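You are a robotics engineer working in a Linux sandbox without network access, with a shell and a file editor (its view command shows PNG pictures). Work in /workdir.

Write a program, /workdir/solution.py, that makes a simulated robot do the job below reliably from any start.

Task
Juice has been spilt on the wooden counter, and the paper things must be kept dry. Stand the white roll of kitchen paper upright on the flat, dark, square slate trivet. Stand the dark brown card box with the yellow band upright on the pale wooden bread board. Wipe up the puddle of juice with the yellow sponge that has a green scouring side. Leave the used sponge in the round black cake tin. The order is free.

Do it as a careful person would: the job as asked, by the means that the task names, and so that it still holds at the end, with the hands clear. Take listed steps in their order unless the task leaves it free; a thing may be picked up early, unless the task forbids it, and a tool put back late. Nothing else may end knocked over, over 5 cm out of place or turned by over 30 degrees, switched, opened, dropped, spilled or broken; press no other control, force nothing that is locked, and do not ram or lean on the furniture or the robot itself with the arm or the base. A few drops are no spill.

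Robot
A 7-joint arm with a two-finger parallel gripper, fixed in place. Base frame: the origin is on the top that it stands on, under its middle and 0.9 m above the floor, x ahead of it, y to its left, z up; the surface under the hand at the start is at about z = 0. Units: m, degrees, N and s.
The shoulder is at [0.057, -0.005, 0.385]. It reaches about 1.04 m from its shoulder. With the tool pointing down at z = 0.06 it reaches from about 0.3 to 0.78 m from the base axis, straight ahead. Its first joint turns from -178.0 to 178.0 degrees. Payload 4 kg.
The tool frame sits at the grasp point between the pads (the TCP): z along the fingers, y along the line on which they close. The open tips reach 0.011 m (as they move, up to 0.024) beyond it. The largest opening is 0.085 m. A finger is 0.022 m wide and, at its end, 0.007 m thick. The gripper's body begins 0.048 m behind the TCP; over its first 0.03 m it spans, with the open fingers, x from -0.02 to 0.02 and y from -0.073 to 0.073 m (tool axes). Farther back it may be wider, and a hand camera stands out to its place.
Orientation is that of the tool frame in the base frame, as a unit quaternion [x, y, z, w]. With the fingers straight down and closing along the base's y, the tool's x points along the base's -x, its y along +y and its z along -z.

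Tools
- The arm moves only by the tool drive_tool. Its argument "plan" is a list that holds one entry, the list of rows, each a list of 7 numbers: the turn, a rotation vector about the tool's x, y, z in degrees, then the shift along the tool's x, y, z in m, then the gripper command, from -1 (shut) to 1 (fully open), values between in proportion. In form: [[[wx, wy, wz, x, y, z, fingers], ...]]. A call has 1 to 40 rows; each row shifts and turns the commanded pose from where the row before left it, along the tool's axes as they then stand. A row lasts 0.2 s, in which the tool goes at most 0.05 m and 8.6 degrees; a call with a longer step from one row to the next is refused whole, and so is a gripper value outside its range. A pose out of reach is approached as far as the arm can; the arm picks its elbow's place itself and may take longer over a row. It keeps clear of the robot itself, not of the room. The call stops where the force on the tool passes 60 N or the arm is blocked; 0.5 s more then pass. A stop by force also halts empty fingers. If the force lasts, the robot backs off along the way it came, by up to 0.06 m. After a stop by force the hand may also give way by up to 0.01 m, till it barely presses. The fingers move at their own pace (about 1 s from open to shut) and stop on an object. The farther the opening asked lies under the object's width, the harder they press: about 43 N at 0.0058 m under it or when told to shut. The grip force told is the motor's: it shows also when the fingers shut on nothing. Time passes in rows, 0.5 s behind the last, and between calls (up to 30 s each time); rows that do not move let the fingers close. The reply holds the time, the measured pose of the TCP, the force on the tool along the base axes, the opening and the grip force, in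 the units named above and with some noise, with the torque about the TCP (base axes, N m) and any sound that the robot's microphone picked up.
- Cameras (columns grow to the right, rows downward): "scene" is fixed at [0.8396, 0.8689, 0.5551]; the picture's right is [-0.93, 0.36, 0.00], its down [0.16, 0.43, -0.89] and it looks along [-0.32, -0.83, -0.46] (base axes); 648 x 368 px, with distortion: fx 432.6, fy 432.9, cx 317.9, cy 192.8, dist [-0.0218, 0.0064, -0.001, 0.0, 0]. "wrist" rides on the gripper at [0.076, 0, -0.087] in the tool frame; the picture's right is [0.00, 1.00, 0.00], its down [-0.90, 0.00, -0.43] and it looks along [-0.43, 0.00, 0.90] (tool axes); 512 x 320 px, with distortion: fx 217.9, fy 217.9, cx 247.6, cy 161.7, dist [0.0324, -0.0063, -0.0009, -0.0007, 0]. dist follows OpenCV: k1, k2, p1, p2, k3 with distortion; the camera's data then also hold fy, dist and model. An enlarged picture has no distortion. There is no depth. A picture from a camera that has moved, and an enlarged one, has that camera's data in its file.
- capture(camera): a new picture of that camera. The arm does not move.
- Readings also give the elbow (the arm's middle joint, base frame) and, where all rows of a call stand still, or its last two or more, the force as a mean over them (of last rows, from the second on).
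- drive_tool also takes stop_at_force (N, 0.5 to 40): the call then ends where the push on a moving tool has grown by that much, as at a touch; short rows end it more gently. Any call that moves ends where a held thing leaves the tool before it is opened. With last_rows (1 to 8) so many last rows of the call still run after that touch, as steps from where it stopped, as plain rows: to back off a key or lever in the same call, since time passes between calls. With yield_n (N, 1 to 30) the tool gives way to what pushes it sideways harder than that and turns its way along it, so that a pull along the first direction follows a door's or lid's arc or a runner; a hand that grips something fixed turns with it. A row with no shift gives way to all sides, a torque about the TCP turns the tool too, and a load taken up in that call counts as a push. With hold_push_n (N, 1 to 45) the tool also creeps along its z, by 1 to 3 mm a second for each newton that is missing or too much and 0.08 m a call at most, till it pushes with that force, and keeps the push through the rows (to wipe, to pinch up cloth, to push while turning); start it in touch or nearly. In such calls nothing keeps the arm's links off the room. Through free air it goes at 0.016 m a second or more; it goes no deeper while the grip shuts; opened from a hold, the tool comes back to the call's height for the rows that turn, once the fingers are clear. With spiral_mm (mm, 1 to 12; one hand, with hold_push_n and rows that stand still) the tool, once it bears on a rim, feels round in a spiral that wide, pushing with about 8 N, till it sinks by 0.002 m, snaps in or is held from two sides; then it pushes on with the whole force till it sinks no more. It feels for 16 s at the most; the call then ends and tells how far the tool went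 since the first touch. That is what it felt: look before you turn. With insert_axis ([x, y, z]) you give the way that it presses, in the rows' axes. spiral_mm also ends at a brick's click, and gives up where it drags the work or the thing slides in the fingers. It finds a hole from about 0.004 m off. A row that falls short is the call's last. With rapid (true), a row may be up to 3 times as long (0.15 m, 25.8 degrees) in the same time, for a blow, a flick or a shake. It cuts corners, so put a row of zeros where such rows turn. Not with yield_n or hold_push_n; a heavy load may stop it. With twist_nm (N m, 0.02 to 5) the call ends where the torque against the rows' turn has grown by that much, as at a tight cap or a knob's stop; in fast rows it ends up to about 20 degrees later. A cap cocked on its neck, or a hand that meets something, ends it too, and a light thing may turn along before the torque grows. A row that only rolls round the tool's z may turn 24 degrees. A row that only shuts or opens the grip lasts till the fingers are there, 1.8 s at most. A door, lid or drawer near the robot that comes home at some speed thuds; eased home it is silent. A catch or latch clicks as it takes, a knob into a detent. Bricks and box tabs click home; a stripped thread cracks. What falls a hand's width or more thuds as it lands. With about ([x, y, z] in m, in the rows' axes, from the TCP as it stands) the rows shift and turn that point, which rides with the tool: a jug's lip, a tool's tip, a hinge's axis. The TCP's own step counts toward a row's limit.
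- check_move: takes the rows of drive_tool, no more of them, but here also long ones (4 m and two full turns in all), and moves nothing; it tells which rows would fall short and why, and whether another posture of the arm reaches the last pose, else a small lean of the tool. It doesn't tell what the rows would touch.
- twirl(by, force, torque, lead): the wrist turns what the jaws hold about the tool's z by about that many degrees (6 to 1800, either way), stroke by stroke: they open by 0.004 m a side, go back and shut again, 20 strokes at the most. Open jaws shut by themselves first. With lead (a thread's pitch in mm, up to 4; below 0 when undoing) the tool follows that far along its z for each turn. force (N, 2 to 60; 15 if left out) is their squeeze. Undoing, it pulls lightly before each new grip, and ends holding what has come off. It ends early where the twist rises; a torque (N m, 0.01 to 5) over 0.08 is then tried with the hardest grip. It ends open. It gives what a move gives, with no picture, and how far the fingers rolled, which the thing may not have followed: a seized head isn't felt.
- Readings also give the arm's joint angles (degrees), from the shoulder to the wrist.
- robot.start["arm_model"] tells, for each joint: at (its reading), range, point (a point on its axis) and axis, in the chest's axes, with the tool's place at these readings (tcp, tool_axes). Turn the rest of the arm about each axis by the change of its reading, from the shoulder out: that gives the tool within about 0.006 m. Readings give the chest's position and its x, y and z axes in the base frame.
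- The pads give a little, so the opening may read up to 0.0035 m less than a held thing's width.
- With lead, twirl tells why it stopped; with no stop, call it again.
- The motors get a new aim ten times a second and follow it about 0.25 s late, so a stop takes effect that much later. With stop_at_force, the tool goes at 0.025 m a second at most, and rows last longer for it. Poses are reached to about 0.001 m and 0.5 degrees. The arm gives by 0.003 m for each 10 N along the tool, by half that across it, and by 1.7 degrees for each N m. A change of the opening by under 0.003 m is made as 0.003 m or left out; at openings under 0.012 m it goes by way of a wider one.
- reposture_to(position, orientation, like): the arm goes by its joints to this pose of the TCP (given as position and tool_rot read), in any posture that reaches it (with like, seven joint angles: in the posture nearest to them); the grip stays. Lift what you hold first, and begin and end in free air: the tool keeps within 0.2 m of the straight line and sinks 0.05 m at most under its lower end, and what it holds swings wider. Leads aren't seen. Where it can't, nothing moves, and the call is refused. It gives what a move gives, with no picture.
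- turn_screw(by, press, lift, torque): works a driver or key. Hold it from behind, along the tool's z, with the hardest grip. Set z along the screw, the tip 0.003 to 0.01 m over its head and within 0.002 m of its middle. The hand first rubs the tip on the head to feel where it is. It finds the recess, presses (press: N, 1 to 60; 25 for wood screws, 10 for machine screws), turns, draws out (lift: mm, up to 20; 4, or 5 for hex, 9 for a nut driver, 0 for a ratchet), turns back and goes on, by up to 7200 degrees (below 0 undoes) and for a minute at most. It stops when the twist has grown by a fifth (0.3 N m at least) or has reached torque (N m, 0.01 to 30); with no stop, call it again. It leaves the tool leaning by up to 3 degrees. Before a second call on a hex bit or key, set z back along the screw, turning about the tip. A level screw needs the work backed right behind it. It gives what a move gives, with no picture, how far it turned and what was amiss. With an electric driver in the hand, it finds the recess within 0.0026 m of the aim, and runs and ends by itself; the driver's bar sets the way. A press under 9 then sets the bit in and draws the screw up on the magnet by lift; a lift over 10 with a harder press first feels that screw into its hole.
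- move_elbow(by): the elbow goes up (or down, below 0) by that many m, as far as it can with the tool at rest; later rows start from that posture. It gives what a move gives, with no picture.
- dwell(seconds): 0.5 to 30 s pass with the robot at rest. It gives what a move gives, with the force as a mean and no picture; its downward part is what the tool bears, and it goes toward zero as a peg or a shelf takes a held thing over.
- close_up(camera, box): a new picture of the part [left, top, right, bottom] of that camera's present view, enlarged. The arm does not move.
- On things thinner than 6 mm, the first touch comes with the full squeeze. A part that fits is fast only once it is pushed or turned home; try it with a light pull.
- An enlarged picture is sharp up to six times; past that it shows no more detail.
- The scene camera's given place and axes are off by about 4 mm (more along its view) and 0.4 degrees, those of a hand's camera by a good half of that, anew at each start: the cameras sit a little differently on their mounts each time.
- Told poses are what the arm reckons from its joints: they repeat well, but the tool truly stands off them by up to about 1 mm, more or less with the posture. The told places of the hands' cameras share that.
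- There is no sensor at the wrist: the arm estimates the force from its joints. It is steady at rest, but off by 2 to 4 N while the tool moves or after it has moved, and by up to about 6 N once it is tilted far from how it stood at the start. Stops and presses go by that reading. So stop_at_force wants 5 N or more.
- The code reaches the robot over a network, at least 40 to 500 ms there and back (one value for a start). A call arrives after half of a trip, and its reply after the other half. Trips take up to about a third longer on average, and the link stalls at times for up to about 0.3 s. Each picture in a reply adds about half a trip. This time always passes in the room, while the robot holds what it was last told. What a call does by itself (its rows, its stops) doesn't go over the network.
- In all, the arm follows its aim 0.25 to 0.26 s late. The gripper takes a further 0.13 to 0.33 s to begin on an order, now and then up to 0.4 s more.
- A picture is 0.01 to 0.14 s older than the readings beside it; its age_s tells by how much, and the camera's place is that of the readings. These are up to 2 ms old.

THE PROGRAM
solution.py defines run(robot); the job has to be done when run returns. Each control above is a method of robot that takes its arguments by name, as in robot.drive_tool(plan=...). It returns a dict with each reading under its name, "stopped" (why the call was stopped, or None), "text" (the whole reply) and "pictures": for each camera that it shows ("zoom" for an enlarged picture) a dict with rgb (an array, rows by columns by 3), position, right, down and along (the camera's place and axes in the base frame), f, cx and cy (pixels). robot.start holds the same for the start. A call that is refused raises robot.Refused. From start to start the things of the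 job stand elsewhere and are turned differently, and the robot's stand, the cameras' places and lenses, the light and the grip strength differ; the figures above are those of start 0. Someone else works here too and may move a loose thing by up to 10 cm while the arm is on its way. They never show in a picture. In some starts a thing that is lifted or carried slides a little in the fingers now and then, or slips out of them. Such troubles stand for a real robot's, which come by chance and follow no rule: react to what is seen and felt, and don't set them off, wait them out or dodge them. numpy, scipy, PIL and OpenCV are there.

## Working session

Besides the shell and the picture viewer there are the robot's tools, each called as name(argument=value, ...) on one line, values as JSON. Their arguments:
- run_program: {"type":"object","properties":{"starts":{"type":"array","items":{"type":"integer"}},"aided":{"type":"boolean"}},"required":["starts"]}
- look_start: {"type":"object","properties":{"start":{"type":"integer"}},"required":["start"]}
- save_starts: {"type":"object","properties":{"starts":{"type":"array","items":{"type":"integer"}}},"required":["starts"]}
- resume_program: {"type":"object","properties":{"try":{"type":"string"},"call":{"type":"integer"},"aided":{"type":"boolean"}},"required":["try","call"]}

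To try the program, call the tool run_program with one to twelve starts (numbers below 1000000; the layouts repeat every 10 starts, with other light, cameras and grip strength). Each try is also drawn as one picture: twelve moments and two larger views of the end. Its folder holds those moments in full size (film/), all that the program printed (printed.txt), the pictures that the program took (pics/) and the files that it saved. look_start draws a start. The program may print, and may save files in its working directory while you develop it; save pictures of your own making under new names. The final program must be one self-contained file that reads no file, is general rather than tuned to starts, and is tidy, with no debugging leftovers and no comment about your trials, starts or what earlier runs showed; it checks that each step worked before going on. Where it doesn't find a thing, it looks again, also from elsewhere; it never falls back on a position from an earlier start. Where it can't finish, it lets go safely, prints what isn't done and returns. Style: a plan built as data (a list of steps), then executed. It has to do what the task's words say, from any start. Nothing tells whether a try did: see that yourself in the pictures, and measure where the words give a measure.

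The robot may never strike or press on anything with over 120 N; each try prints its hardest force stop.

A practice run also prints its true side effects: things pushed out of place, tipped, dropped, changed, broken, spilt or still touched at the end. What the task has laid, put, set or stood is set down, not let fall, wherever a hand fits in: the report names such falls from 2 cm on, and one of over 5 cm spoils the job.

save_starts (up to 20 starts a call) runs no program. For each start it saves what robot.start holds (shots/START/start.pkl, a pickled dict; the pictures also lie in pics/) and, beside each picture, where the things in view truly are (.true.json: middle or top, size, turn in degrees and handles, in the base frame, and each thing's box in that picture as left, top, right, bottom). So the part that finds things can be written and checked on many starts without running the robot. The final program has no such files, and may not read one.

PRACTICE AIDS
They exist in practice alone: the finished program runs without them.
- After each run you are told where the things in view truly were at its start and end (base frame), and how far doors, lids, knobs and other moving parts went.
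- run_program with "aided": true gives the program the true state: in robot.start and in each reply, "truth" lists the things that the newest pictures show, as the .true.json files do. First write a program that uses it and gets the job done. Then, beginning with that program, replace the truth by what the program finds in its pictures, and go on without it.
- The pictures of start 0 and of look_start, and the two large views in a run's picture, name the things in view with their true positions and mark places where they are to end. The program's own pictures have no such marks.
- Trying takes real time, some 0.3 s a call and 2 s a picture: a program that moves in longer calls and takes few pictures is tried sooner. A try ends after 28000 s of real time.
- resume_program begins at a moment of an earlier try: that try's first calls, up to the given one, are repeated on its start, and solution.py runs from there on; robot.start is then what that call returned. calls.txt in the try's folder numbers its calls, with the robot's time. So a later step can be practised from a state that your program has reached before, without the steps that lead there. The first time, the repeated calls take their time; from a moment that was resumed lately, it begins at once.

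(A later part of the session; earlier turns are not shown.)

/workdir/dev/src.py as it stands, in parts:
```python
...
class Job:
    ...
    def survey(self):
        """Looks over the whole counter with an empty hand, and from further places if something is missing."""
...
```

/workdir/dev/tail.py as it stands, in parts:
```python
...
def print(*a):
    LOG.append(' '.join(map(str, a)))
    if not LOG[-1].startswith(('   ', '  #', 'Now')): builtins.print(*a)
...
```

```bash
cd /workdir && grep -n "blocked" -B22 -A16 runs/030_start208/log.txt | cut -c1-260 | head -70
```

```text
209-  #103 drive t=182 [0.4059, 0.4759, 0.4303] [37.7, 42.0, -27.0, 45.2, 5.9, 93.3, 77.8] F [2.2, 0.9, 0.8] op 0.0851 0.1  
210-  #104 repos t=184 [0.4051, 0.4752, 0.4303] [48.4, 39.6, 2.2, 46.0, -13.5, 94.1, 87.3] F [2.5, 0.3, 1.6] op 0.0851 0.0  
211-  #105 picture 34 []
212-    choose 3 20.0 [  0.497   0.341   0.42  135.      0.   ] None [[  0.405   0.475   0.43  135.047  11.959] [  0.451   0.408   0.425 135.023   5.979] [  0.497   0.341   0.42  135.      0.   ] [  0.497   0.341   0.42  135.      0.   ]]
213-  #106 drive t=186 [0.4963, 0.3414, 0.4201] [40.2, 34.5, 5.2, 55.9, -3.2, 89.6, 98.9] F [0.1, 0.8, 0.6] op 0.0851 0.1  
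214-  #107 picture 35 []
215-    choose 2 30.0 [  0.362   0.207   0.43  135.      0.   ] None [[  0.496   0.341   0.42  134.822   0.194] [  0.429   0.274   0.425 134.911   0.097] [  0.362   0.207   0.43  135.      0.   ] [  0.362   0.207   0.43  135.      0.   ]]
216-  #108 drive t=189 [0.3626, 0.206, 0.429] [38.9, 7.6, 5.7, 94.0, -0.9, 78.2, 101.7] F [1.8, 0.2, 0.3] op 0.0851 0.0  
217-  #109 picture 36 []
218-    choose 1 40.0 [  0.263   0.32    0.45  135.     15.   ] None [[  0.363   0.206   0.429 134.822   0.088] [  0.313   0.263   0.44  134.911   7.544] [  0.263   0.32    0.45  135.     15.   ] [  0.263   0.32    0.45  135.     15.   ]]
219-  #110 drive t=190 [0.2621, 0.3204, 0.45] [44.6, 8.4, -1.3, 91.1, -14.6, 80.9, 91.7] F [0.9, -0.1, 1.0] op 0.0851 0.1  
220-  #111 picture 37 []
221-    locate roll 0.75 (1.00) [0.556 0.314 0.008 0.   ]
222-    locate box 0.82 (1.00) [ 0.517  0.788  0.014 60.698]
223-    locate tin 0.76 (1.00) [0.402 0.16  0.    0.   ]
224-    locate sponge 0.87 (0.75) [ 0.077  0.263  0.    66.18 ]
225-    locate board 0.90 (0.84) [ 0.527  0.796  0.    40.879]
226-    locate trivet 0.96 (0.84) [ 0.556  0.316  0.    44.944]
227-Now: wipe up the juice with the sponge
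228-  #112 drive t=193 [0.2625, 0.32, 0.4498] [44.5, 8.4, -1.2, 91.2, -14.7, 80.8, 91.8] F [1.1, -0.2, 1.1] op 0.0823 0.0  
229-    choose 8 0.11892534863629568 [ 0.077  0.263  0.063 66.18   0.   ] Grip(along=0, across=0, up=0.029, tilt=0, cost=np.float64(0.040074058149291505), turn=0.0) [[  0.263   0.32    0.45  135.167  14.699] [  0.141   0.387   0.357 100.674   7.35 ] [  0.077  
230-    choose 168 0.040074058149291505 [  0.275   0.477   0.064 137.997   0.   ] Grip(along=0, across=0, up=0.029, tilt=0, cost=0.0, turn=0.0) [[  0.077   0.263   0.063  66.18    0.   ] [  0.183   0.364   0.064 102.089   0.   ] [  0.288   0.465   0.064 137.99
231:  #113 drive t=198 [0.0769, 0.2641, 0.2283] [77.9, 12.2, -9.4, 133.4, 3.5, 34.5, -23.8] F [1.9, -0.6, 0.0] op 0.0823 0.0 stopped in row 15: the arm was blocked (arm near the robot's body); th stops so far: 1
232:  Trouble: the hand did not arrive: stopped in row 15: the arm was blocked (arm near the robot's body); the commanded pose is now the measured one
233-  #114 drive t=199 [0.0769, 0.264, 0.2787] [76.4, 5.1, -10.4, 128.4, 1.3, 46.4, -21.4] F [1.9, -0.3, -0.9] op 0.0823 0.0  stops so far: 1
234-    choose 5 0.0 [  0.263   0.32    0.45  135.     15.   ] None [[  0.077   0.264   0.279  66.172   0.221] [  0.141   0.388   0.364 100.586   7.611] [  0.263   0.32    0.45  135.     15.   ] [  0.263   0.32    0.45  135.     15.   ]]
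235-  #115 drive t=202 [0.2636, 0.3204, 0.45] [21.0, 10.1, -29.5, 90.5, -9.8, 79.5, 86.7] F [0.7, 0.8, 0.2] op 0.0823 0.1  stops so far: 1
236-  #116 repos t=204 [0.2632, 0.3201, 0.4496] [43.6, 8.5, -1.9, 91.1, -14.9, 80.9, 91.9] F [1.7, 0.0, -0.9] op 0.0823 0.1  stops so far: 1
237-  #117 drive t=206 [0.2632, 0.32, 0.4495] [43.3, 8.3, -1.9, 91.5, -15.3, 80.6, 92.4] F [1.4, -0.3, -0.3] op 0.0851 0.1  stops so far: 1
238-  #118 picture 38 []
239-    choose 4 10.0 [  0.362   0.207   0.43  135.      0.   ] None [[  0.263   0.32    0.45  135.046  15.3  ] [  0.313   0.263   0.44  135.023   7.65 ] [  0.362   0.207   0.43  135.      0.   ] [  0.362   0.207   0.43  135.      0.   ]]
240-  #119 drive t=208 [0.3631, 0.2058, 0.4314] [36.4, 8.0, 2.8, 93.2, -0.3, 79.1, 101.5] F [1.3, 2.1, 1.4] op 0.0851 0.0  stops so far: 1
241-  #120 picture 39 []
242-    choose 3 20.0 [  0.497   0.341   0.42  135.      0.   ] None [[  0.363   0.206   0.431 135.078  -0.088] [  0.43    0.273   0.426 135.039  -0.044] [  0.497   0.341   0.42  135.      0.   ] [  0.497   0.341   0.42  135.      0.   ]]
243-  #121 drive t=210 [0.496, 0.3417, 0.4203] [40.5, 34.5, 5.0, 55.8, -2.4, 89.7, 98.7] F [0.0, -2.0, 0.7] op 0.0851 0.1  stops so far: 1
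244-  #122 picture 40 []
245-    choose 2 30.0 [  0.405   0.475   0.43  135.     12.   ] None [[  0.496   0.342   0.42  135.077  -0.467] [  0.45    0.409   0.425 135.039   5.766] [  0.405   0.475   0.43  135.     12.   ] [  0.405   0.475   0.43  135.     12.   ]]
246-  #123 drive t=212 [0.4047, 0.4752, 0.431] [48.3, 39.1, 1.4, 46.7, -12.8, 93.4, 86.8] F [2.2, 0.8, 0.1] op 0.0851 0.0  stops so far: 1
247-  #124 picture 41 []
248-    choose 1 40.0 [ 0.475  0.631  0.4   55.    35.   ] None [[  0.405   0.475   0.431 134.834  11.776] [  0.44    0.553   0.415  94.917  23.388] [  0.475   0.631   0.4    55.     35.   ] [  0.475   0.631   0.4    55.     35.   ]]
```

```bash
cd /workdir && grep -n "Trouble" -B40 -A12 runs/030_start205/log.txt | cut -c1-230 | head -90
```

```text
232-    locate box 0.82 (1.00) [ 0.603  0.722  0.014 55.516]
233-    locate tin 0.80 (1.00) [0.401 0.056 0.    0.   ]
234-    locate sponge 0.93 (0.88) [  0.167   0.237   0.    -17.061]
235-    locate board 0.89 (0.81) [ 0.604  0.725  0.    38.281]
236-    locate trivet 0.90 (0.91) [ 0.709  0.32   0.    53.573]
237-Now: wipe up the juice with the sponge
238-  #112 drive t=210 [0.3323, 0.251, 0.4498] [29.0, 9.7, -1.7, 89.5, -14.2, 84.5, 105.0] F [0.5, 0.2, 0.6] op 0.0823 0.0  
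239-    choose 14 0.3636115845492718 [  0.179   0.234   0.063 162.939   0.   ] Grip(along=-0.012, across=0, up=0.029, tilt=0, cost=np.float64(0.28472733446572746), turn=0.0) [[  0.332   0.251   0.45  133.892  14.945] [  0.256   0.
240-    choose 134 0.10210155250593524 [ 0.501  0.476  0.064 37.113  0.   ] Grip(along=-0.012, across=0, up=0.029, tilt=0, cost=0.24, turn=0.0) [[  0.179   0.234   0.063 162.939   0.   ] [  0.331   0.348   0.064 100.026   0.   ] [
241-  #113 drive t=217 [0.1799, 0.2345, 0.1045] [61.7, 35.4, -1.3, 141.1, 13.4, 3.4, 87.1] F [0.5, -0.6, -1.0] op 0.0823 0.1  
242-  #114 picture 38 []
243-    locate sponge? 0.93 (0.91) [  0.169   0.234   0.    -16.043]
244-  #115 drive t=218 [0.1796, 0.2303, 0.0687] [63.6, 43.2, 1.8, 141.9, 14.5, -5.1, 87.3] F [1.0, -0.1, -0.5] op 0.0823 0.0  
245-  #116 drive t=220 [0.1808, 0.2312, 0.0286] [65.1, 51.8, 4.1, 141.1, 14.3, -13.2, 87.4] F [0.6, 0.8, -0.7] op 0.0823 0.0  
246-  #117 drive t=223 [0.181, 0.2312, 0.0306] [65.1, 51.5, 4.1, 141.3, 14.3, -13.2, 87.4] F [-0.1, 0.5, 2.8] op 0.0465 7.6  
247-  #118 drive t=224 [0.1801, 0.2305, 0.0612] [64.6, 44.8, 2.8, 141.7, 14.7, -6.6, 86.7] F [0.1, 0.2, -1.2] op 0.0458 5.7  
248-    choose 136 0.10210155250593524 [ 0.501  0.476  0.064 37.113  0.   ] Grip(along=-0.012, across=0, up=0.029, tilt=0, cost=np.float64(0.28472733446572746), turn=0.0) [[  0.18    0.231   0.061 164.016  -0.259] [  0.332   0.347
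249-  #119 drive t=230 [0.2718, 0.3008, 0.0626] [55.3, 45.7, 0.9, 121.8, -3.1, 12.8, 74.3] F [1.1, -0.2, -1.5] op 0.0458 5.8  
250-  #120 picture 39 []
251-  #121 drive t=236 [0.3773, 0.3817, 0.0632] [57.5, 52.7, 11.7, 96.7, -17.6, 32.5, 46.3] F [-0.4, -0.2, 0.0] op 0.0458 5.7  
252-  #122 picture 40 []
253-  #123 drive t=242 [0.4831, 0.4625, 0.0649] [59.1, 65.6, 25.6, 65.1, -28.4, 54.8, 6.6] F [0.5, -0.3, -0.8] op 0.0458 6.0  
254-  #124 picture 41 []
255-  #125 drive t=245 [0.4839, 0.4629, 0.0326] [58.6, 68.9, 25.4, 64.2, -30.4, 52.8, 7.5] F [0.8, 0.1, 1.7] op 0.0465 7.2 stopped in row 11: the force on the tool changed by as much as was ask 
256-    touch [ 0.484  0.463  0.033 36.978  0.327]
257-  #126 drive t=251 [0.4994, 0.4817, 0.0257] [56.8, 72.1, 23.9, 56.3, -28.3, 56.1, 4.9] F [-1.7, 5.2, 8.9] op 0.0458 8.4  
258-    wiped [ 0.499  0.482  0.026 37.448  0.292] [-1.7, 5.2, 8.9]
259-  #127 drive t=253 [0.5012, 0.4756, 0.0594] [57.2, 68.8, 24.8, 57.3, -26.7, 58.7, 3.9] F [1.5, 0.2, -1.6] op 0.0437 6.2  
260-    choose 15 0.04765607675141376 [  0.511   0.46    0.29  127.113   0.   ] None [[  0.501   0.476   0.059  36.979  -0.   ] [  0.506   0.468   0.175  82.046  -0.   ] [  0.511   0.46    0.29  127.113   0.   ] [  0.511   0.46   
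261-  #128 drive t=256 [0.5036, 0.4715, 0.1248] [54.8, 62.4, 19.7, 57.2, -19.2, 63.1, 26.2] F [1.0, -0.4, -1.8] op 0.0437 6.7  
262-  #129 picture 42 []
263-    locate trivet? 0.93 (0.34) [ 0.706  0.322  0.    53.101]
264-  #130 drive t=260 [0.5079, 0.4655, 0.2072] [51.3, 56.2, 13.9, 53.5, -12.3, 71.4, 55.7] F [0.6, 0.1, -1.9] op 0.0437 6.2  
265-  #131 picture 43 []
266-    locate trivet? 0.92 (0.44) [ 0.708  0.322  0.    54.112]
267-  #132 drive t=265 [0.5118, 0.4608, 0.29] [47.8, 52.3, 6.9, 45.5, -5.6, 82.3, 84.1] F [-0.2, 0.2, -0.8] op 0.0437 5.9  
268-  #133 picture 44 []
269-    locate tin? 0.98 (0.50) [0.401 0.064 0.    0.   ]
270-    locate board? 1.00 (0.41) [ 0.603  0.723  0.    38.281]
271-  #134 picture 45 []
272:  Trouble: there is no clear way within reach
273-  #135 drive t=274 [0.5109, 0.4604, 0.1296] [48.2, 61.0, 6.7, 57.6, -6.8, 61.8, 85.2] F [0.3, 0.9, 0.3] op 0.0437 6.1  
274-  #136 drive t=280 [0.5107, 0.4616, 0.0314] [48.2, 69.6, 6.5, 57.7, -7.8, 52.9, 85.7] F [1.2, 0.3, 2.1] op 0.0441 7.6 stopped in row 28: the force on the tool changed by as much as was ask 
275-    touch [  0.511   0.462   0.031 126.87    0.154]
276-  #137 drive t=282 [0.5101, 0.4603, 0.0306] [48.2, 69.5, 6.5, 58.2, -7.8, 52.6, 85.8] F [1.5, 0.9, -0.8] op 0.0819 0.0  
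277-  #138 drive t=283 [0.5111, 0.4626, 0.0713] [48.3, 66.4, 6.5, 57.0, -7.0, 57.4, 85.1] F [0.1, -0.5, -0.7] op 0.0819 0.0  
278-  #139 drive t=285 [0.511, 0.4626, 0.1209] [48.0, 61.7, 6.1, 57.7, -6.3, 60.6, 84.8] F [0.9, 1.0, -1.3] op 0.0819 0.0  
279-    choose 5 0.0 [ 0.549  0.558  0.4   54.    35.   ] None [[  0.511   0.463   0.341 126.921   0.205] [  0.53    0.511   0.37   90.461  17.602] [  0.549   0.558   0.4    54.     35.   ] [  0.549   0.558   0.4    54.     35.   
280-  #140 drive t=290 [0.5494, 0.5582, 0.4004] [55.6, 38.2, 17.5, 64.1, -22.5, 45.9, 20.1] F [1.8, -0.7, -0.7] op 0.0819 0.0  
281-  #141 repos t=291 [0.5501, 0.5586, 0.4001] [46.2, 38.0, -1.7, 63.4, -3.9, 43.9, 8.5] F [1.2, -0.7, -1.1] op 0.0819 0.0  
282-  #142 drive t=293 [0.5498, 0.5587, 0.3998] [46.3, 38.0, -1.6, 63.5, -3.9, 43.9, 8.6] F [1.2, -0.7, -1.1] op 0.0847 0.0  
283-  #143 picture 46 []
284-    choose 4 10.0 [  0.476   0.404   0.43  134.     12.   ] None [[  0.55    0.559   0.4    53.711  34.974] [  0.513   0.481   0.415  93.856  23.487] [  0.476   0.404   0.43  134.     12.   ] [  0.476   0.404   0.43  134.     
```

```bash
cd /workdir && sed -n 248,275p runs/030_start208/log.txt | cut -c1-330; echo ......; sed -n 284,330p runs/030_start205/log.txt | cut -c1-200; sed -n '/def map_juice/,/^# ---/p' dev/src.py; cat dev/tail.py
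```

```text
    choose 1 40.0 [ 0.475  0.631  0.4   55.    35.   ] None [[  0.405   0.475   0.431 134.834  11.776] [  0.44    0.553   0.415  94.917  23.388] [  0.475   0.631   0.4    55.     35.   ] [  0.475   0.631   0.4    55.     35.   ]]
  #125 drive t=216 [0.476, 0.6314, 0.4003] [67.3, 40.6, 22.6, 60.4, -20.8, 47.2, 10.0] F [2.2, 0.8, 0.3] op 0.0851 0.1  stops so far: 1
  #126 repos t=218 [0.4756, 0.6307, 0.4002] [57.0, 39.7, 0.3, 60.3, 1.0, 45.2, -2.5] F [2.5, 0.5, 2.0] op 0.0851 0.1  stops so far: 1
  #127 picture 42 []
    locate roll 0.76 (1.00) [0.557 0.314 0.008 0.   ]
    locate box 0.81 (1.00) [ 0.518  0.789  0.014 60.   ]
    locate tin 0.77 (1.00) [0.402 0.16  0.    0.   ]
    locate sponge 0.86 (0.75) [ 0.077  0.265  0.    66.287]
    locate board 0.87 (0.84) [ 0.527  0.796  0.    41.146]
    locate trivet 0.99 (0.81) [ 0.556  0.316  0.    44.944]
Now: wipe up the juice with the sponge
  #128 drive t=221 [0.4757, 0.6309, 0.3995] [57.2, 39.6, 0.5, 60.6, 1.2, 44.7, -2.6] F [1.2, 1.9, 2.4] op 0.0823 0.0  stops so far: 1
    choose 8 0.11876287981803936 [ 0.077  0.265  0.063 66.287  0.   ] Grip(along=0, across=0, up=0.029, tilt=0, cost=np.float64(0.040074058149291505), turn=0.0) [[ 0.476  0.631  0.4   54.952 35.038] [ 0.277  0.448  0.332 60.62  17.519] [ 0.077  0.265  0.264 66.287  0.   ] [ 0.077  0.265  0.104 66.287  0.   ]]
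    choose 168 0.040074058149291505 [  0.275   0.477   0.064 137.997   0.   ] Grip(along=0, across=0, up=0.029, tilt=0, cost=0.0, turn=0.0) [[  0.077   0.265   0.063  66.287   0.   ] [  0.183   0.365   0.064 102.142   0.   ] [  0.288   0.465   0.064 137.997   0.   ] [  0.288   0.465   0.064 137.997   0.   ]]
  #129 drive t=227 [0.0771, 0.2644, 0.1046] [85.0, 35.5, -1.5, 140.5, 13.4, 4.3, -33.2] F [0.7, 0.0, 2.2] op 0.0823 0.0  stops so far: 1
  #130 picture 43 []
    locate sponge? 1.00 (0.66) [ 0.079  0.268  0.    64.377]
  #131 drive t=228 [0.0791, 0.2678, 0.0692] [86.6, 43.0, 1.2, 140.5, 12.4, -3.7, -33.9] F [1.8, -0.5, 0.8] op 0.0823 0.1  stops so far: 1
  #132 drive t=231 [0.0793, 0.2681, 0.0288] [88.0, 51.5, 3.1, 139.8, 11.9, -11.6, -33.1] F [0.9, 0.2, -0.4] op 0.0823 0.0  stops so far: 1
  #133 drive t=233 [0.0794, 0.2682, 0.0303] [88.0, 51.2, 3.1, 139.9, 11.9, -11.4, -33.1] F [1.5, -0.4, 4.1] op 0.0471 7.0  stops so far: 1
  #134 drive t=234 [0.0787, 0.2682, 0.0615] [86.0, 44.6, 0.9, 140.0, 12.0, -4.4, -33.2] F [1.8, -1.3, 0.5] op 0.0467 5.7  stops so far: 1
    choose 168 0.040074058149291505 [  0.275   0.477   0.064 137.997   0.   ] Grip(along=0, across=0, up=0.029, tilt=0, cost=np.float64(0.040074058149291505), turn=0.0) [[  0.079   0.268   0.061  64.17   -0.388] [  0.184   0.367   0.063 101.083  -0.194] [  0.288   0.465   0.064 137.997   0.   ] [  0.288   0.465   0.064 137.997  
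  #135 drive t=239 [0.1445, 0.3295, 0.0619] [71.8, 45.2, -5.4, 126.8, 27.2, 9.3, -15.2] F [0.5, -1.9, 1.5] op 0.0467 5.8  stops so far: 1
  #136 picture 44 []
  #137 drive t=244 [0.2224, 0.4047, 0.0636] [52.9, 51.5, -22.4, 108.2, 39.2, 28.1, 12.1] F [1.9, 1.1, 0.5] op 0.0467 5.2  stops so far: 1
  #138 picture 45 []
  #139 drive t=248 [0.2875, 0.4645, 0.0636] [45.0, 59.6, -32.3, 90.6, 42.4, 43.0, 41.4] F [0.8, -0.4, 0.7] op 0.0467 5.4  stops so far: 1
  #140 picture 46 []
......
    choose 4 10.0 [  0.476   0.404   0.43  134.     12.   ] None [[  0.55    0.559   0.4    53.711  34.974] [  0.513   0.481   0.415  93.856  23.487] [  0.476   0.404   0.43  134.     12.   ] [  0.476
  #144 drive t=296 [0.4771, 0.404, 0.4304] [28.6, 41.8, -24.3, 45.0, 3.9, 94.9, 87.5] F [-0.3, 1.4, -0.5] op 0.0847 0.0  
  #145 repos t=298 [0.4758, 0.4049, 0.4306] [37.4, 40.1, -0.5, 45.1, -11.9, 96.1, 95.1] F [0.0, 0.5, -0.6] op 0.0847 0.0  
  #146 picture 47 []
    choose 3 20.0 [  0.566   0.268   0.42  134.      0.   ] None [[  0.476   0.405   0.431 134.076  12.295] [  0.521   0.337   0.425 134.038   6.148] [  0.566   0.268   0.42  134.      0.   ] [  0.566
  #147 drive t=300 [0.5663, 0.267, 0.4207] [29.9, 37.7, 5.1, 50.0, -3.1, 92.4, 108.2] F [0.5, 0.1, -0.3] op 0.0847 0.0  
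  #148 picture 48 []
    choose 2 30.0 [  0.429   0.136   0.43  134.      0.   ] None [[  0.566   0.267   0.421 134.205   0.   ] [  0.498   0.202   0.425 134.102   0.   ] [  0.429   0.136   0.43  134.      0.   ] [  0.429
  #149 drive t=303 [0.4276, 0.137, 0.4291] [23.9, 11.0, 4.5, 89.8, -0.8, 78.8, 114.3] F [0.8, 0.8, 0.1] op 0.0847 0.1  
  #150 picture 49 []
    choose 1 40.0 [  0.332   0.251   0.45  134.     15.   ] None [[  0.428   0.137   0.429 133.737  -0.226] [  0.38    0.194   0.44  133.869   7.387] [  0.332   0.251   0.45  134.     15.   ] [  0.332
  #151 drive t=305 [0.3323, 0.2509, 0.45] [28.9, 9.9, -1.8, 89.4, -14.3, 84.7, 105.0] F [0.0, -0.9, -0.9] op 0.0847 0.2  
  #152 picture 50 []
    locate roll 0.82 (1.00) [0.695 0.318 0.008 0.   ]
    locate box 0.83 (1.00) [ 0.602  0.721  0.014 55.516]
    locate tin 0.81 (1.00) [0.401 0.057 0.    0.   ]
    locate sponge 0.98 (1.00) [  0.501   0.472   0.    126.063]
    locate board 0.90 (0.81) [ 0.605  0.725  0.    38.281]
    locate trivet 0.89 (0.91) [ 0.709  0.321  0.    53.933]
Now: leave the sponge in the cake tin
  #153 drive t=309 [0.3321, 0.2516, 0.4499] [29.0, 9.9, -1.9, 89.4, -14.3, 84.7, 104.9] F [0.2, -0.4, -0.6] op 0.0819 0.1  
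    choose 30 0.11204391564699079 [  0.501   0.472   0.063 126.063   0.   ] Grip(along=0, across=0, up=0.029, tilt=0, cost=np.float64(0.06453512203120104), turn=0.0) [[  0.332   0.252   0.45  133.763 
    choose 200 0.06453512203120104 [  0.401   0.057   0.144 129.465   0.   ] Grip(along=0, across=0, up=0.029, tilt=0, cost=0.0, turn=0.0) [[  0.501   0.472   0.133 126.063   0.   ] [  0.451   0.264  
  #154 drive t=314 [0.5013, 0.4717, 0.1038] [48.1, 63.3, 3.3, 57.4, -3.4, 59.5, 81.4] F [0.3, -0.2, -1.5] op 0.0819 0.1  
  #155 picture 51 []
    locate sponge? 1.00 (1.00) [  0.5     0.469   0.    126.954]
  #156 drive t=316 [0.4993, 0.4689, 0.0691] [48.7, 65.6, 4.5, 59.3, -4.8, 55.1, 82.7] F [0.2, -0.6, -0.7] op 0.0819 0.1  
  #157 drive t=318 [0.499, 0.4689, 0.0284] [48.5, 69.5, 4.0, 58.6, -4.7, 51.9, 82.5] F [1.5, 1.5, -1.3] op 0.0819 0.1  
  #158 drive t=321 [0.5001, 0.4698, 0.0304] [48.4, 69.5, 3.9, 58.2, -4.7, 52.3, 82.6] F [0.1, 0.5, 3.6] op 0.0483 6.6  
  #159 drive t=323 [0.4986, 0.4681, 0.0606] [48.2, 66.6, 3.6, 58.7, -4.1, 55.1, 82.8] F [-0.1, 0.1, -1.0] op 0.0448 6.3  
    choose 200 0.06453512203120104 [  0.401   0.057   0.144 129.465   0.   ] Grip(along=0, across=0, up=0.029, tilt=0, cost=np.float64(0.06453512203120104), turn=0.0) [[  0.499   0.468   0.131 127.177
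  #160 drive t=328 [0.4897, 0.4307, 0.1309] [46.7, 56.3, 3.8, 68.1, -4.0, 55.9, 84.9] F [1.3, 0.7, -0.6] op 0.0448 6.4  
  #161 picture 52 []
  #162 drive t=335 [0.4598, 0.2994, 0.1305] [38.3, 45.0, 2.4, 95.4, -2.6, 39.5, 93.6] F [0.3, 0.3, 0.0] op 0.0448 5.8  
  #163 picture 53 []
    locate trivet? 0.96 (0.41) [ 0.707  0.321  0.    53.933]
  #164 drive t=341 [0.4275, 0.1696, 0.1303] [24.9, 37.7, 0.5, 114.3, -0.8, 28.1, 104.9] F [0.3, 0.9, -0.9] op 0.0448 6.2  
  #165 picture 54 []
    locate trivet? 0.29 (0.41) [ 0.702  0.321  0.    54.944]
    locate trivet?? 0.25 (0.41) [ 0.749  0.311  0.    31.772]
  #166 drive t=346 [0.4014, 0.0563, 0.1305] [7.2, 34.0, -2.6, 125.2, 3.8, 20.9, 116.8] F [0.1, 1.0, -1.0] op 0.0448 6.3  
  #167 picture 55 []
    locate tin? 0.92 (0.50) [0.4   0.054 0.    0.   ]
  #168 drive t=353 [0.4022, 0.0562, 0.0345] [8.5, 49.6, -0.7, 126.1, 6.2, 3.7, 114.6] F [0.8, 1.3, -0.2] op 0.0556 3.1 stopped in row 27: the force on the tool changed by as much as was ask 
    touch [  0.402   0.056   0.035 129.689  -0.165]
  #169 drive t=354 [0.4018, 0.057, 0.0345] [8.7, 49.6, -0.7, 125.7, 6.2, 4.6, 114.5] F [1.3, 0.3, -0.8] op 0.0819 0.0  
  #170 drive t=357 [0.4025, 0.0551, 0.1456] [5.1, 31.8, -5.0, 124.7, 6.6, 23.6, 114.3] F [0.5, 0.0, -1.6] op 0.0819 0.0  
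    def map_juice(self, views):
        """Juice is more orange than the wood round it. A spot stays wet until it is seen dry after wiping."""
        maps = self.overhead(views, orange, self.fine_cells, 0.012)
        for layer in maps:
            known = np.isfinite(layer)
            levels = np.where(known, layer, np.median(layer[known]) if known.any() else 0.0)
            layer -= (cv2.medianBlur(np.clip(levels * 200 + 128, 0, 255).astype(np.uint8), 75) - 128.0) / 200
        seen = np.isfinite(maps).sum(0)
        excess = np.nansum(maps, 0) / np.maximum(seen, 1)
        wet = ndimage.binary_opening(excess > 0.13, np.ones((3, 3)))
        debug('juice', excess, wet)
        labels, count = ndimage.label(wet)
        if self.spill is None:
            sure = (seen > 1) & (np.linalg.norm(self.fine_cells - ARM_AXIS, axis=-1) < 0.85)
            weights = ndimage.sum(excess * sure, labels, range(1, count + 1)) * self.JUICE_CELL ** 2
            if count == 0 or weights.max() < 2e-4:
                return
            self.spill = labels == 1 + np.argmax(weights)
        wet &= np.isin(labels, labels[ndimage.binary_dilation(self.spill, iterations=2)])
        self.wet = wet | (self.wet & ~((seen > 0) & self.is_wiped))

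    def distance(self, points, ignore=()):
        """How far points are from the wall, the robot's stand, the clutter and the things."""
        sideways = self.clutter.query(points[..., :2], distance_upper_bound=0.2)[0] - self.CLUTTER_OVERHANG
        prisms = [*STAND, *(thing for name, thing in self.things.items() if name not in ignore)]
        return np.min([self.counter.from_wall(points), prism_distance(sideways, points[..., 2] - self.CLUTTER_HEIGHT),
                       *(prism.distance(points) for prism in prisms)], axis=0)


# ---------------------------------------------------------------- planning


# ======== development only
import pickle, time
np.set_printoptions(precision=3, suppress=True, linewidth=200)
REC = dict(views=[], juice=[], calls=[])
import builtins
LOG = []
def print(*a):
    LOG.append(' '.join(map(str, a)))
    if not LOG[-1].startswith(('   ', '  #', 'Now')): builtins.print(*a)
def debug(*what):
    if what[0] == 'juice':
        REC['juice'].append((len(REC['views']), what[1].astype(np.float16), what[2])); return
    if what[0] == 'locate':
        f = what[3]; print('    locate %s %.2f (%.2f)' % (*what[1:3], what[4]), None if f is None else np.array([f.x, f.y, f.z, f.yaw])); return
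    print('   ', *[str(w).replace('\n', '') for w in what])
class Spy:
    def __init__(s, robot): s.r = robot; s.start = robot.start; s.Refused = robot.Refused; s.n = 0; s.last = robot.start
    def __getattr__(s, name):
        def call(**kw):
            t = getattr(s.r, name)(**kw); s.n += 1
            if name != 'capture':
                REC['calls'].append((name, kw, {k: s.last[k] for k in ('position', 'tool_rot', 'joint angles')}, {k: t[k] for k in ('position', 'tool_rot', 'joint angles', 'stopped')})); s.last = t
                extra = [l for l in t['text'].split('\n') if l.split(':')[0] not in ('clock', 'position', 'tool_rot', 'contact_force', 'mean force', 'torque', 'opening', 'grip_force', 'joint angles', 'elbow', 'chest position', 'chest axes', 'truth') and 'joints allow' not in l]
                print('  #%d %s t=%.0f' % (s.n, name[:5], t['clock']), t['position'], t['joint angles'], 'F', t['contact_force'], 'op', t['opening'], t['grip_force'], (t['stopped'] or '')[:70], ' '.join(l for l in extra if l != t['stopped'])[:200])
            elif kw['camera'] == 'scene':
                print('  #%d scene view' % s.n); REC.setdefault('scenes', []).append(t['pictures']['scene'])
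            else:
                print('  #%d picture %d' % (s.n, len(REC['views'])), [(x['name'][-5:], x['centre'], x.get('yaw'), x.get('tilt')) for x in t.get('truth', []) if x['name'] in ('kitchen roll', 'chicory box', 'sponge')])
                REC['views'].append(dict(name=str(len(REC['views'])), pic=t['pictures']['wrist'], truth=t.get('truth'), load=(JOB[0].load and (JOB[0].load.name, tuple(JOB[0].load.grip))),
                                         st={k: v for k, v in s.last.items() if k not in ('pictures', 'truth')}))
            return t
        return call
JOB = []
_init = Job.__init__
def _init2(self, robot): _init(self, robot); JOB.append(self)
Job.__init__ = _init2
_run = run
def run(robot):
    t = time.process_time()
    try:
        _run(Spy(robot))
    finally:
        print('cpu %.0f' % (time.process_time() - t))
        open('log.txt', 'w').write('\n'.join(LOG))
        pickle.dump(REC, open('survey.pkl', 'wb'))
```

```bash
cd /workdir && python - <<'EOF'
import pickle, numpy as np, cv2
from PIL import Image
R=pickle.load(open('runs/030_start205/survey.pkl','rb'))
print([(n, int(w.sum())) for n,e,w in R['juice']])
tiles=[]
for n,e,w in R['juice'][-5:]:
    im=np.clip(128+e.astype(np.float32)*400,0,255).astype(np.uint8)
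    im=np.dstack([im]*3); im[w]=[255,0,0]
    im=cv2.resize(im,None,fx=1,fy=1,interpolation=cv2.INTER_NEAREST); cv2.putText(im,str(n),(3,14),0,0.5,(0,255,255),1)
    tiles.append(im)
top=np.hstack(tiles); print(top.shape)
pics=[cv2.resize(R['views'][i]['pic']['rgb'],None,fx=1.25,fy=1.25) for i in (37,45,54)]
bot=np.hstack(pics)
W=max(top.shape[1],bot.shape[1])
pad=lambda a: np.pad(a,((0,0),(0,W-a.shape[1]),(0,0)))
Image.fromarray(np.vstack([pad(top),pad(bot)])).save('/tmp/j205.png')
EOF
```

```text
[(6, 481), (14, 476), (25, 481), (38, 478), (46, 62), (51, 0), (61, 0)]
(450, 895, 3)
```

View /tmp/j205.png

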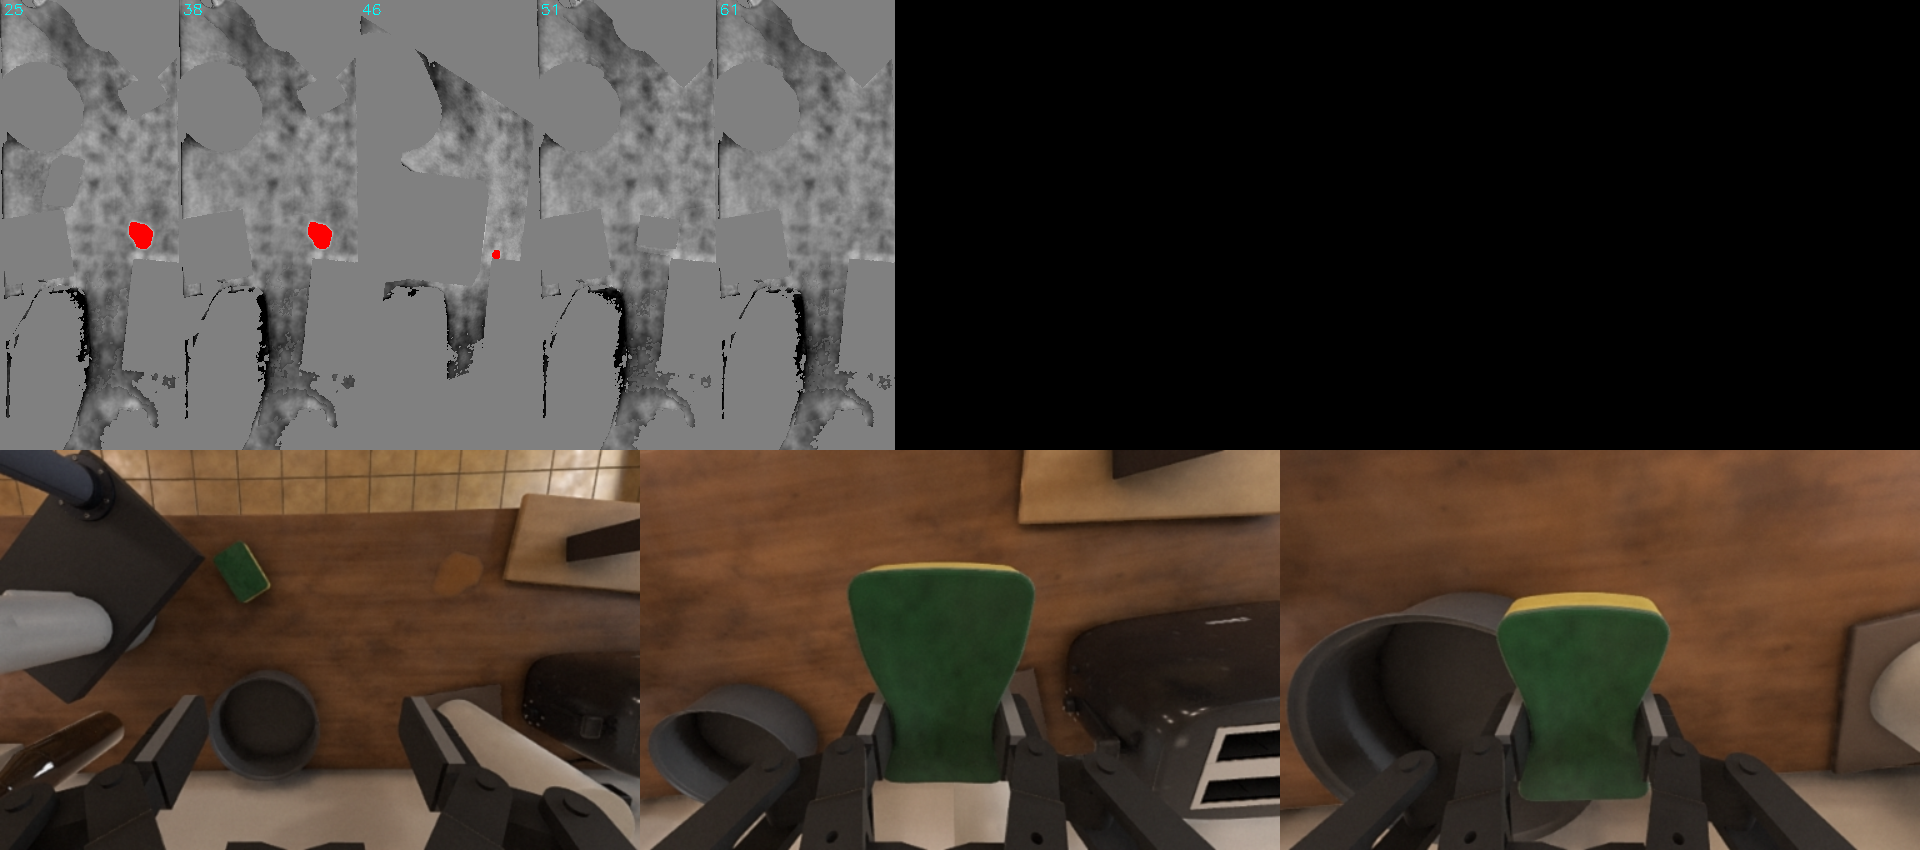

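```bash
cd /workdir && python - <<'EOF'
import pickle, numpy as np, glob
from scipy import ndimage
for d in sorted(glob.glob('runs/01[56]_start*')+glob.glob('runs/023_start*')+glob.glob('runs/030_start*')):
    try: R=pickle.load(open(d+'/survey.pkl','rb'))
    except Exception as e: print(d,e); continue
    J=R['juice']
    e0,w0=J[0][1].astype(np.float32),J[0][2]
    l,c=ndimage.label(w0)
    if not c: print(d,'none'); continue
    s=ndimage.sum(e0,l,range(1,c+1)); spill=l==1+np.argmax(s)
    near=ndimage.binary_dilation(spill,iterations=3)
    out=[]
    for n,e,w in J:
        e=e.astype(np.float32)
        op=ndimage.grey_opening(e,size=(3,3))
        out.append('%.2f'%op[near].max())
    print(d[5:], 'puddle median %.2f'%np.median(e0[spill]), int(spill.sum()), ' '.join(out))
EOF
```

```text
015_start40 puddle median 0.25 500 0.29 0.27 0.28 0.09 0.06
015_start41 puddle median 0.23 546 0.27 0.28 0.25 0.26 0.07 0.06
015_start42 puddle median 0.24 491 0.28 0.27 0.27 0.07 0.03
015_start43 puddle median 0.28 517 0.31 0.31 0.30 0.31 0.29 0.09 0.07
015_start44 puddle median 0.26 505 0.30 0.29 0.28 0.07 0.04
015_start45 puddle median 0.24 493 0.28 0.28 0.28 0.29 0.08 0.08 0.10 0.10
015_start46 puddle median 0.25 487 0.30 0.29 0.28 0.10 0.08
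015_start47 puddle median 0.25 485 0.29 0.29 0.30 0.28 0.09 0.06
015_start48 puddle median 0.27 524 0.33 0.31 0.32 0.32 0.30 0.08 0.06
015_start49 puddle median 0.25 501 0.30 0.27 0.27 0.27 0.07 0.05
016_start50 puddle median 0.26 499 0.30 0.30 0.30 0.09 0.07
016_start51 puddle median 0.23 542 0.27 0.25 0.26 0.07 0.06
016_start52 puddle median 0.25 492 0.29 0.28 0.26 0.08 0.03
016_start53 puddle median 0.27 508 0.32 0.32 0.31 0.28 0.08 0.07
016_start54 puddle median 0.26 494 0.29 0.29 0.27 0.08 0.04
016_start55 puddle median 0.24 485 0.29 0.28 0.28 0.28 0.12 0.08
016_start56 puddle median 0.24 489 0.29 0.29 0.29 0.10 0.07
016_start57 puddle median 0.26 477 0.30 0.30 0.30 0.08 0.06
016_start58 puddle median 0.28 512 0.31 0.32 0.31 0.30 0.08 0.06
016_start59 puddle median 0.25 493 0.30 0.30 0.29 0.31 0.30 0.08 0.05 0.05
023_start165 puddle median 0.25 499 0.30 0.30 0.29 0.30 0.30 0.09 0.10 0.11
023_start20 puddle median 0.24 495 0.28 0.28 0.28 0.09 0.05
023_start21 puddle median 0.24 535 0.29 0.28 0.27 0.27 0.07 0.07
023_start27 puddle median 0.25 501 0.33 0.30 0.30 0.30 0.08 0.07
023_start29 puddle median 0.25 503 0.30 0.26 0.27 0.26 0.07 0.06
023_start38 puddle median 0.26 521 0.32 0.32 0.31 0.31 0.26 0.26 0.10 0.00 0.00 0.07 0.05
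030_start205 puddle median 0.24 481 0.29 0.28 0.28 0.29 0.14 0.11 0.10
030_start208 puddle median 0.27 513 0.31 0.31 0.30 0.29 0.29 0.07 0.07
030_start209 puddle median 0.25 500 0.30 0.27 0.27 0.27 0.08 0.05
030_start29 puddle median 0.25 497 0.31 0.30 0.30 0.30 0.08 0.04
030_start38 puddle median 0.26 518 0.31 0.32 0.31 0.29 0.07 0.06
030_start59 puddle median 0.25 493 0.30 0.30 0.30 0.28 0.27 0.08 0.05
```

```bash
cd /workdir && python - <<'EOF'
import pickle, numpy as np, glob
from scipy import ndimage
res=[]
for d in sorted(glob.glob('runs/01[56]_start*')+glob.glob('runs/02[2-8]_start*')+glob.glob('runs/030_start*')):
    try: R=pickle.load(open(d+'/survey.pkl','rb'))
    except Exception as e: continue
    if not R['juice']: continue
    e0=R['juice'][0][1].astype(np.float32)
    row=[]
    for t in (0.13,0.15,0.17):
        w=ndimage.binary_opening(e0>t,np.ones((3,3)))
        l,c=ndimage.label(w)
        s=np.sort(ndimage.sum(w,l,range(1,c+1)))[::-1] if c else [0]
        row+= [int(s[0]), int(s[1]) if len(s)>1 else 0]
    res.append(row)
res=np.array(res); print(len(res)); print('min',res.min(0)); print('median',np.median(res,0)); print('max',res.max(0))
EOF
```

```text
67
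min [476   0 446   0 418   0]
median [499.   0. 474.   0. 445.   0.]
max [546  99 511  64 478  24]
```

```bash
cd /workdir && sed -i 's/binary_opening(excess > 0.13,/binary_opening(excess > 0.15,/' dev/src.py && python dev/final.py && diff dev/final_v1.py solution.py; cp solution.py dev/final_v2.py; md5sum solution.py; grep -n "debug\|open(\|pickle\|truth" solution.py
```

```text
unused: ['_', '__init__', 'run']
1403 lines; longest 120
739c739
<         wet = ndimage.binary_opening(excess > 0.13, np.ones((3, 3)))
---
>         wet = ndimage.binary_opening(excess > 0.15, np.ones((3, 3)))
1202a1203,1211
>     def legs(self, poses, support):
>         """Cuts a way into legs, with a short one across the support's edge, which a load that has slid would push."""
>         stretches = [poses]
>         if support and HANDLING[self.load.name].deep:
>             over = self.world.thing(support).sideways(carried(poses, self.load.points())).min(1) < 0.005
>             if not over[:2].any():
>                 stretches = np.split(poses, over.argmax() + np.array([0, 2]))
>         return [leg for part in stretches if len(part) for leg in np.array_split(part, int(np.ceil(len(part) / 7)))]
> 
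1210,1211c1219
<             poses = subdivide([self.arm.pose, *way], 0.02, 7)
<             for leg in np.array_split(poses, int(np.ceil(len(poses) / 7))):
---
>             for leg in self.legs(subdivide([self.arm.pose, *way], 0.02, 7), support):
1382c1390
< ROUNDS, TRIES = 3, 2
---
> ROUNDS, TRIES = 5, 2
cb79d958eed31532a51a48f897a19ca4  solution.py
```

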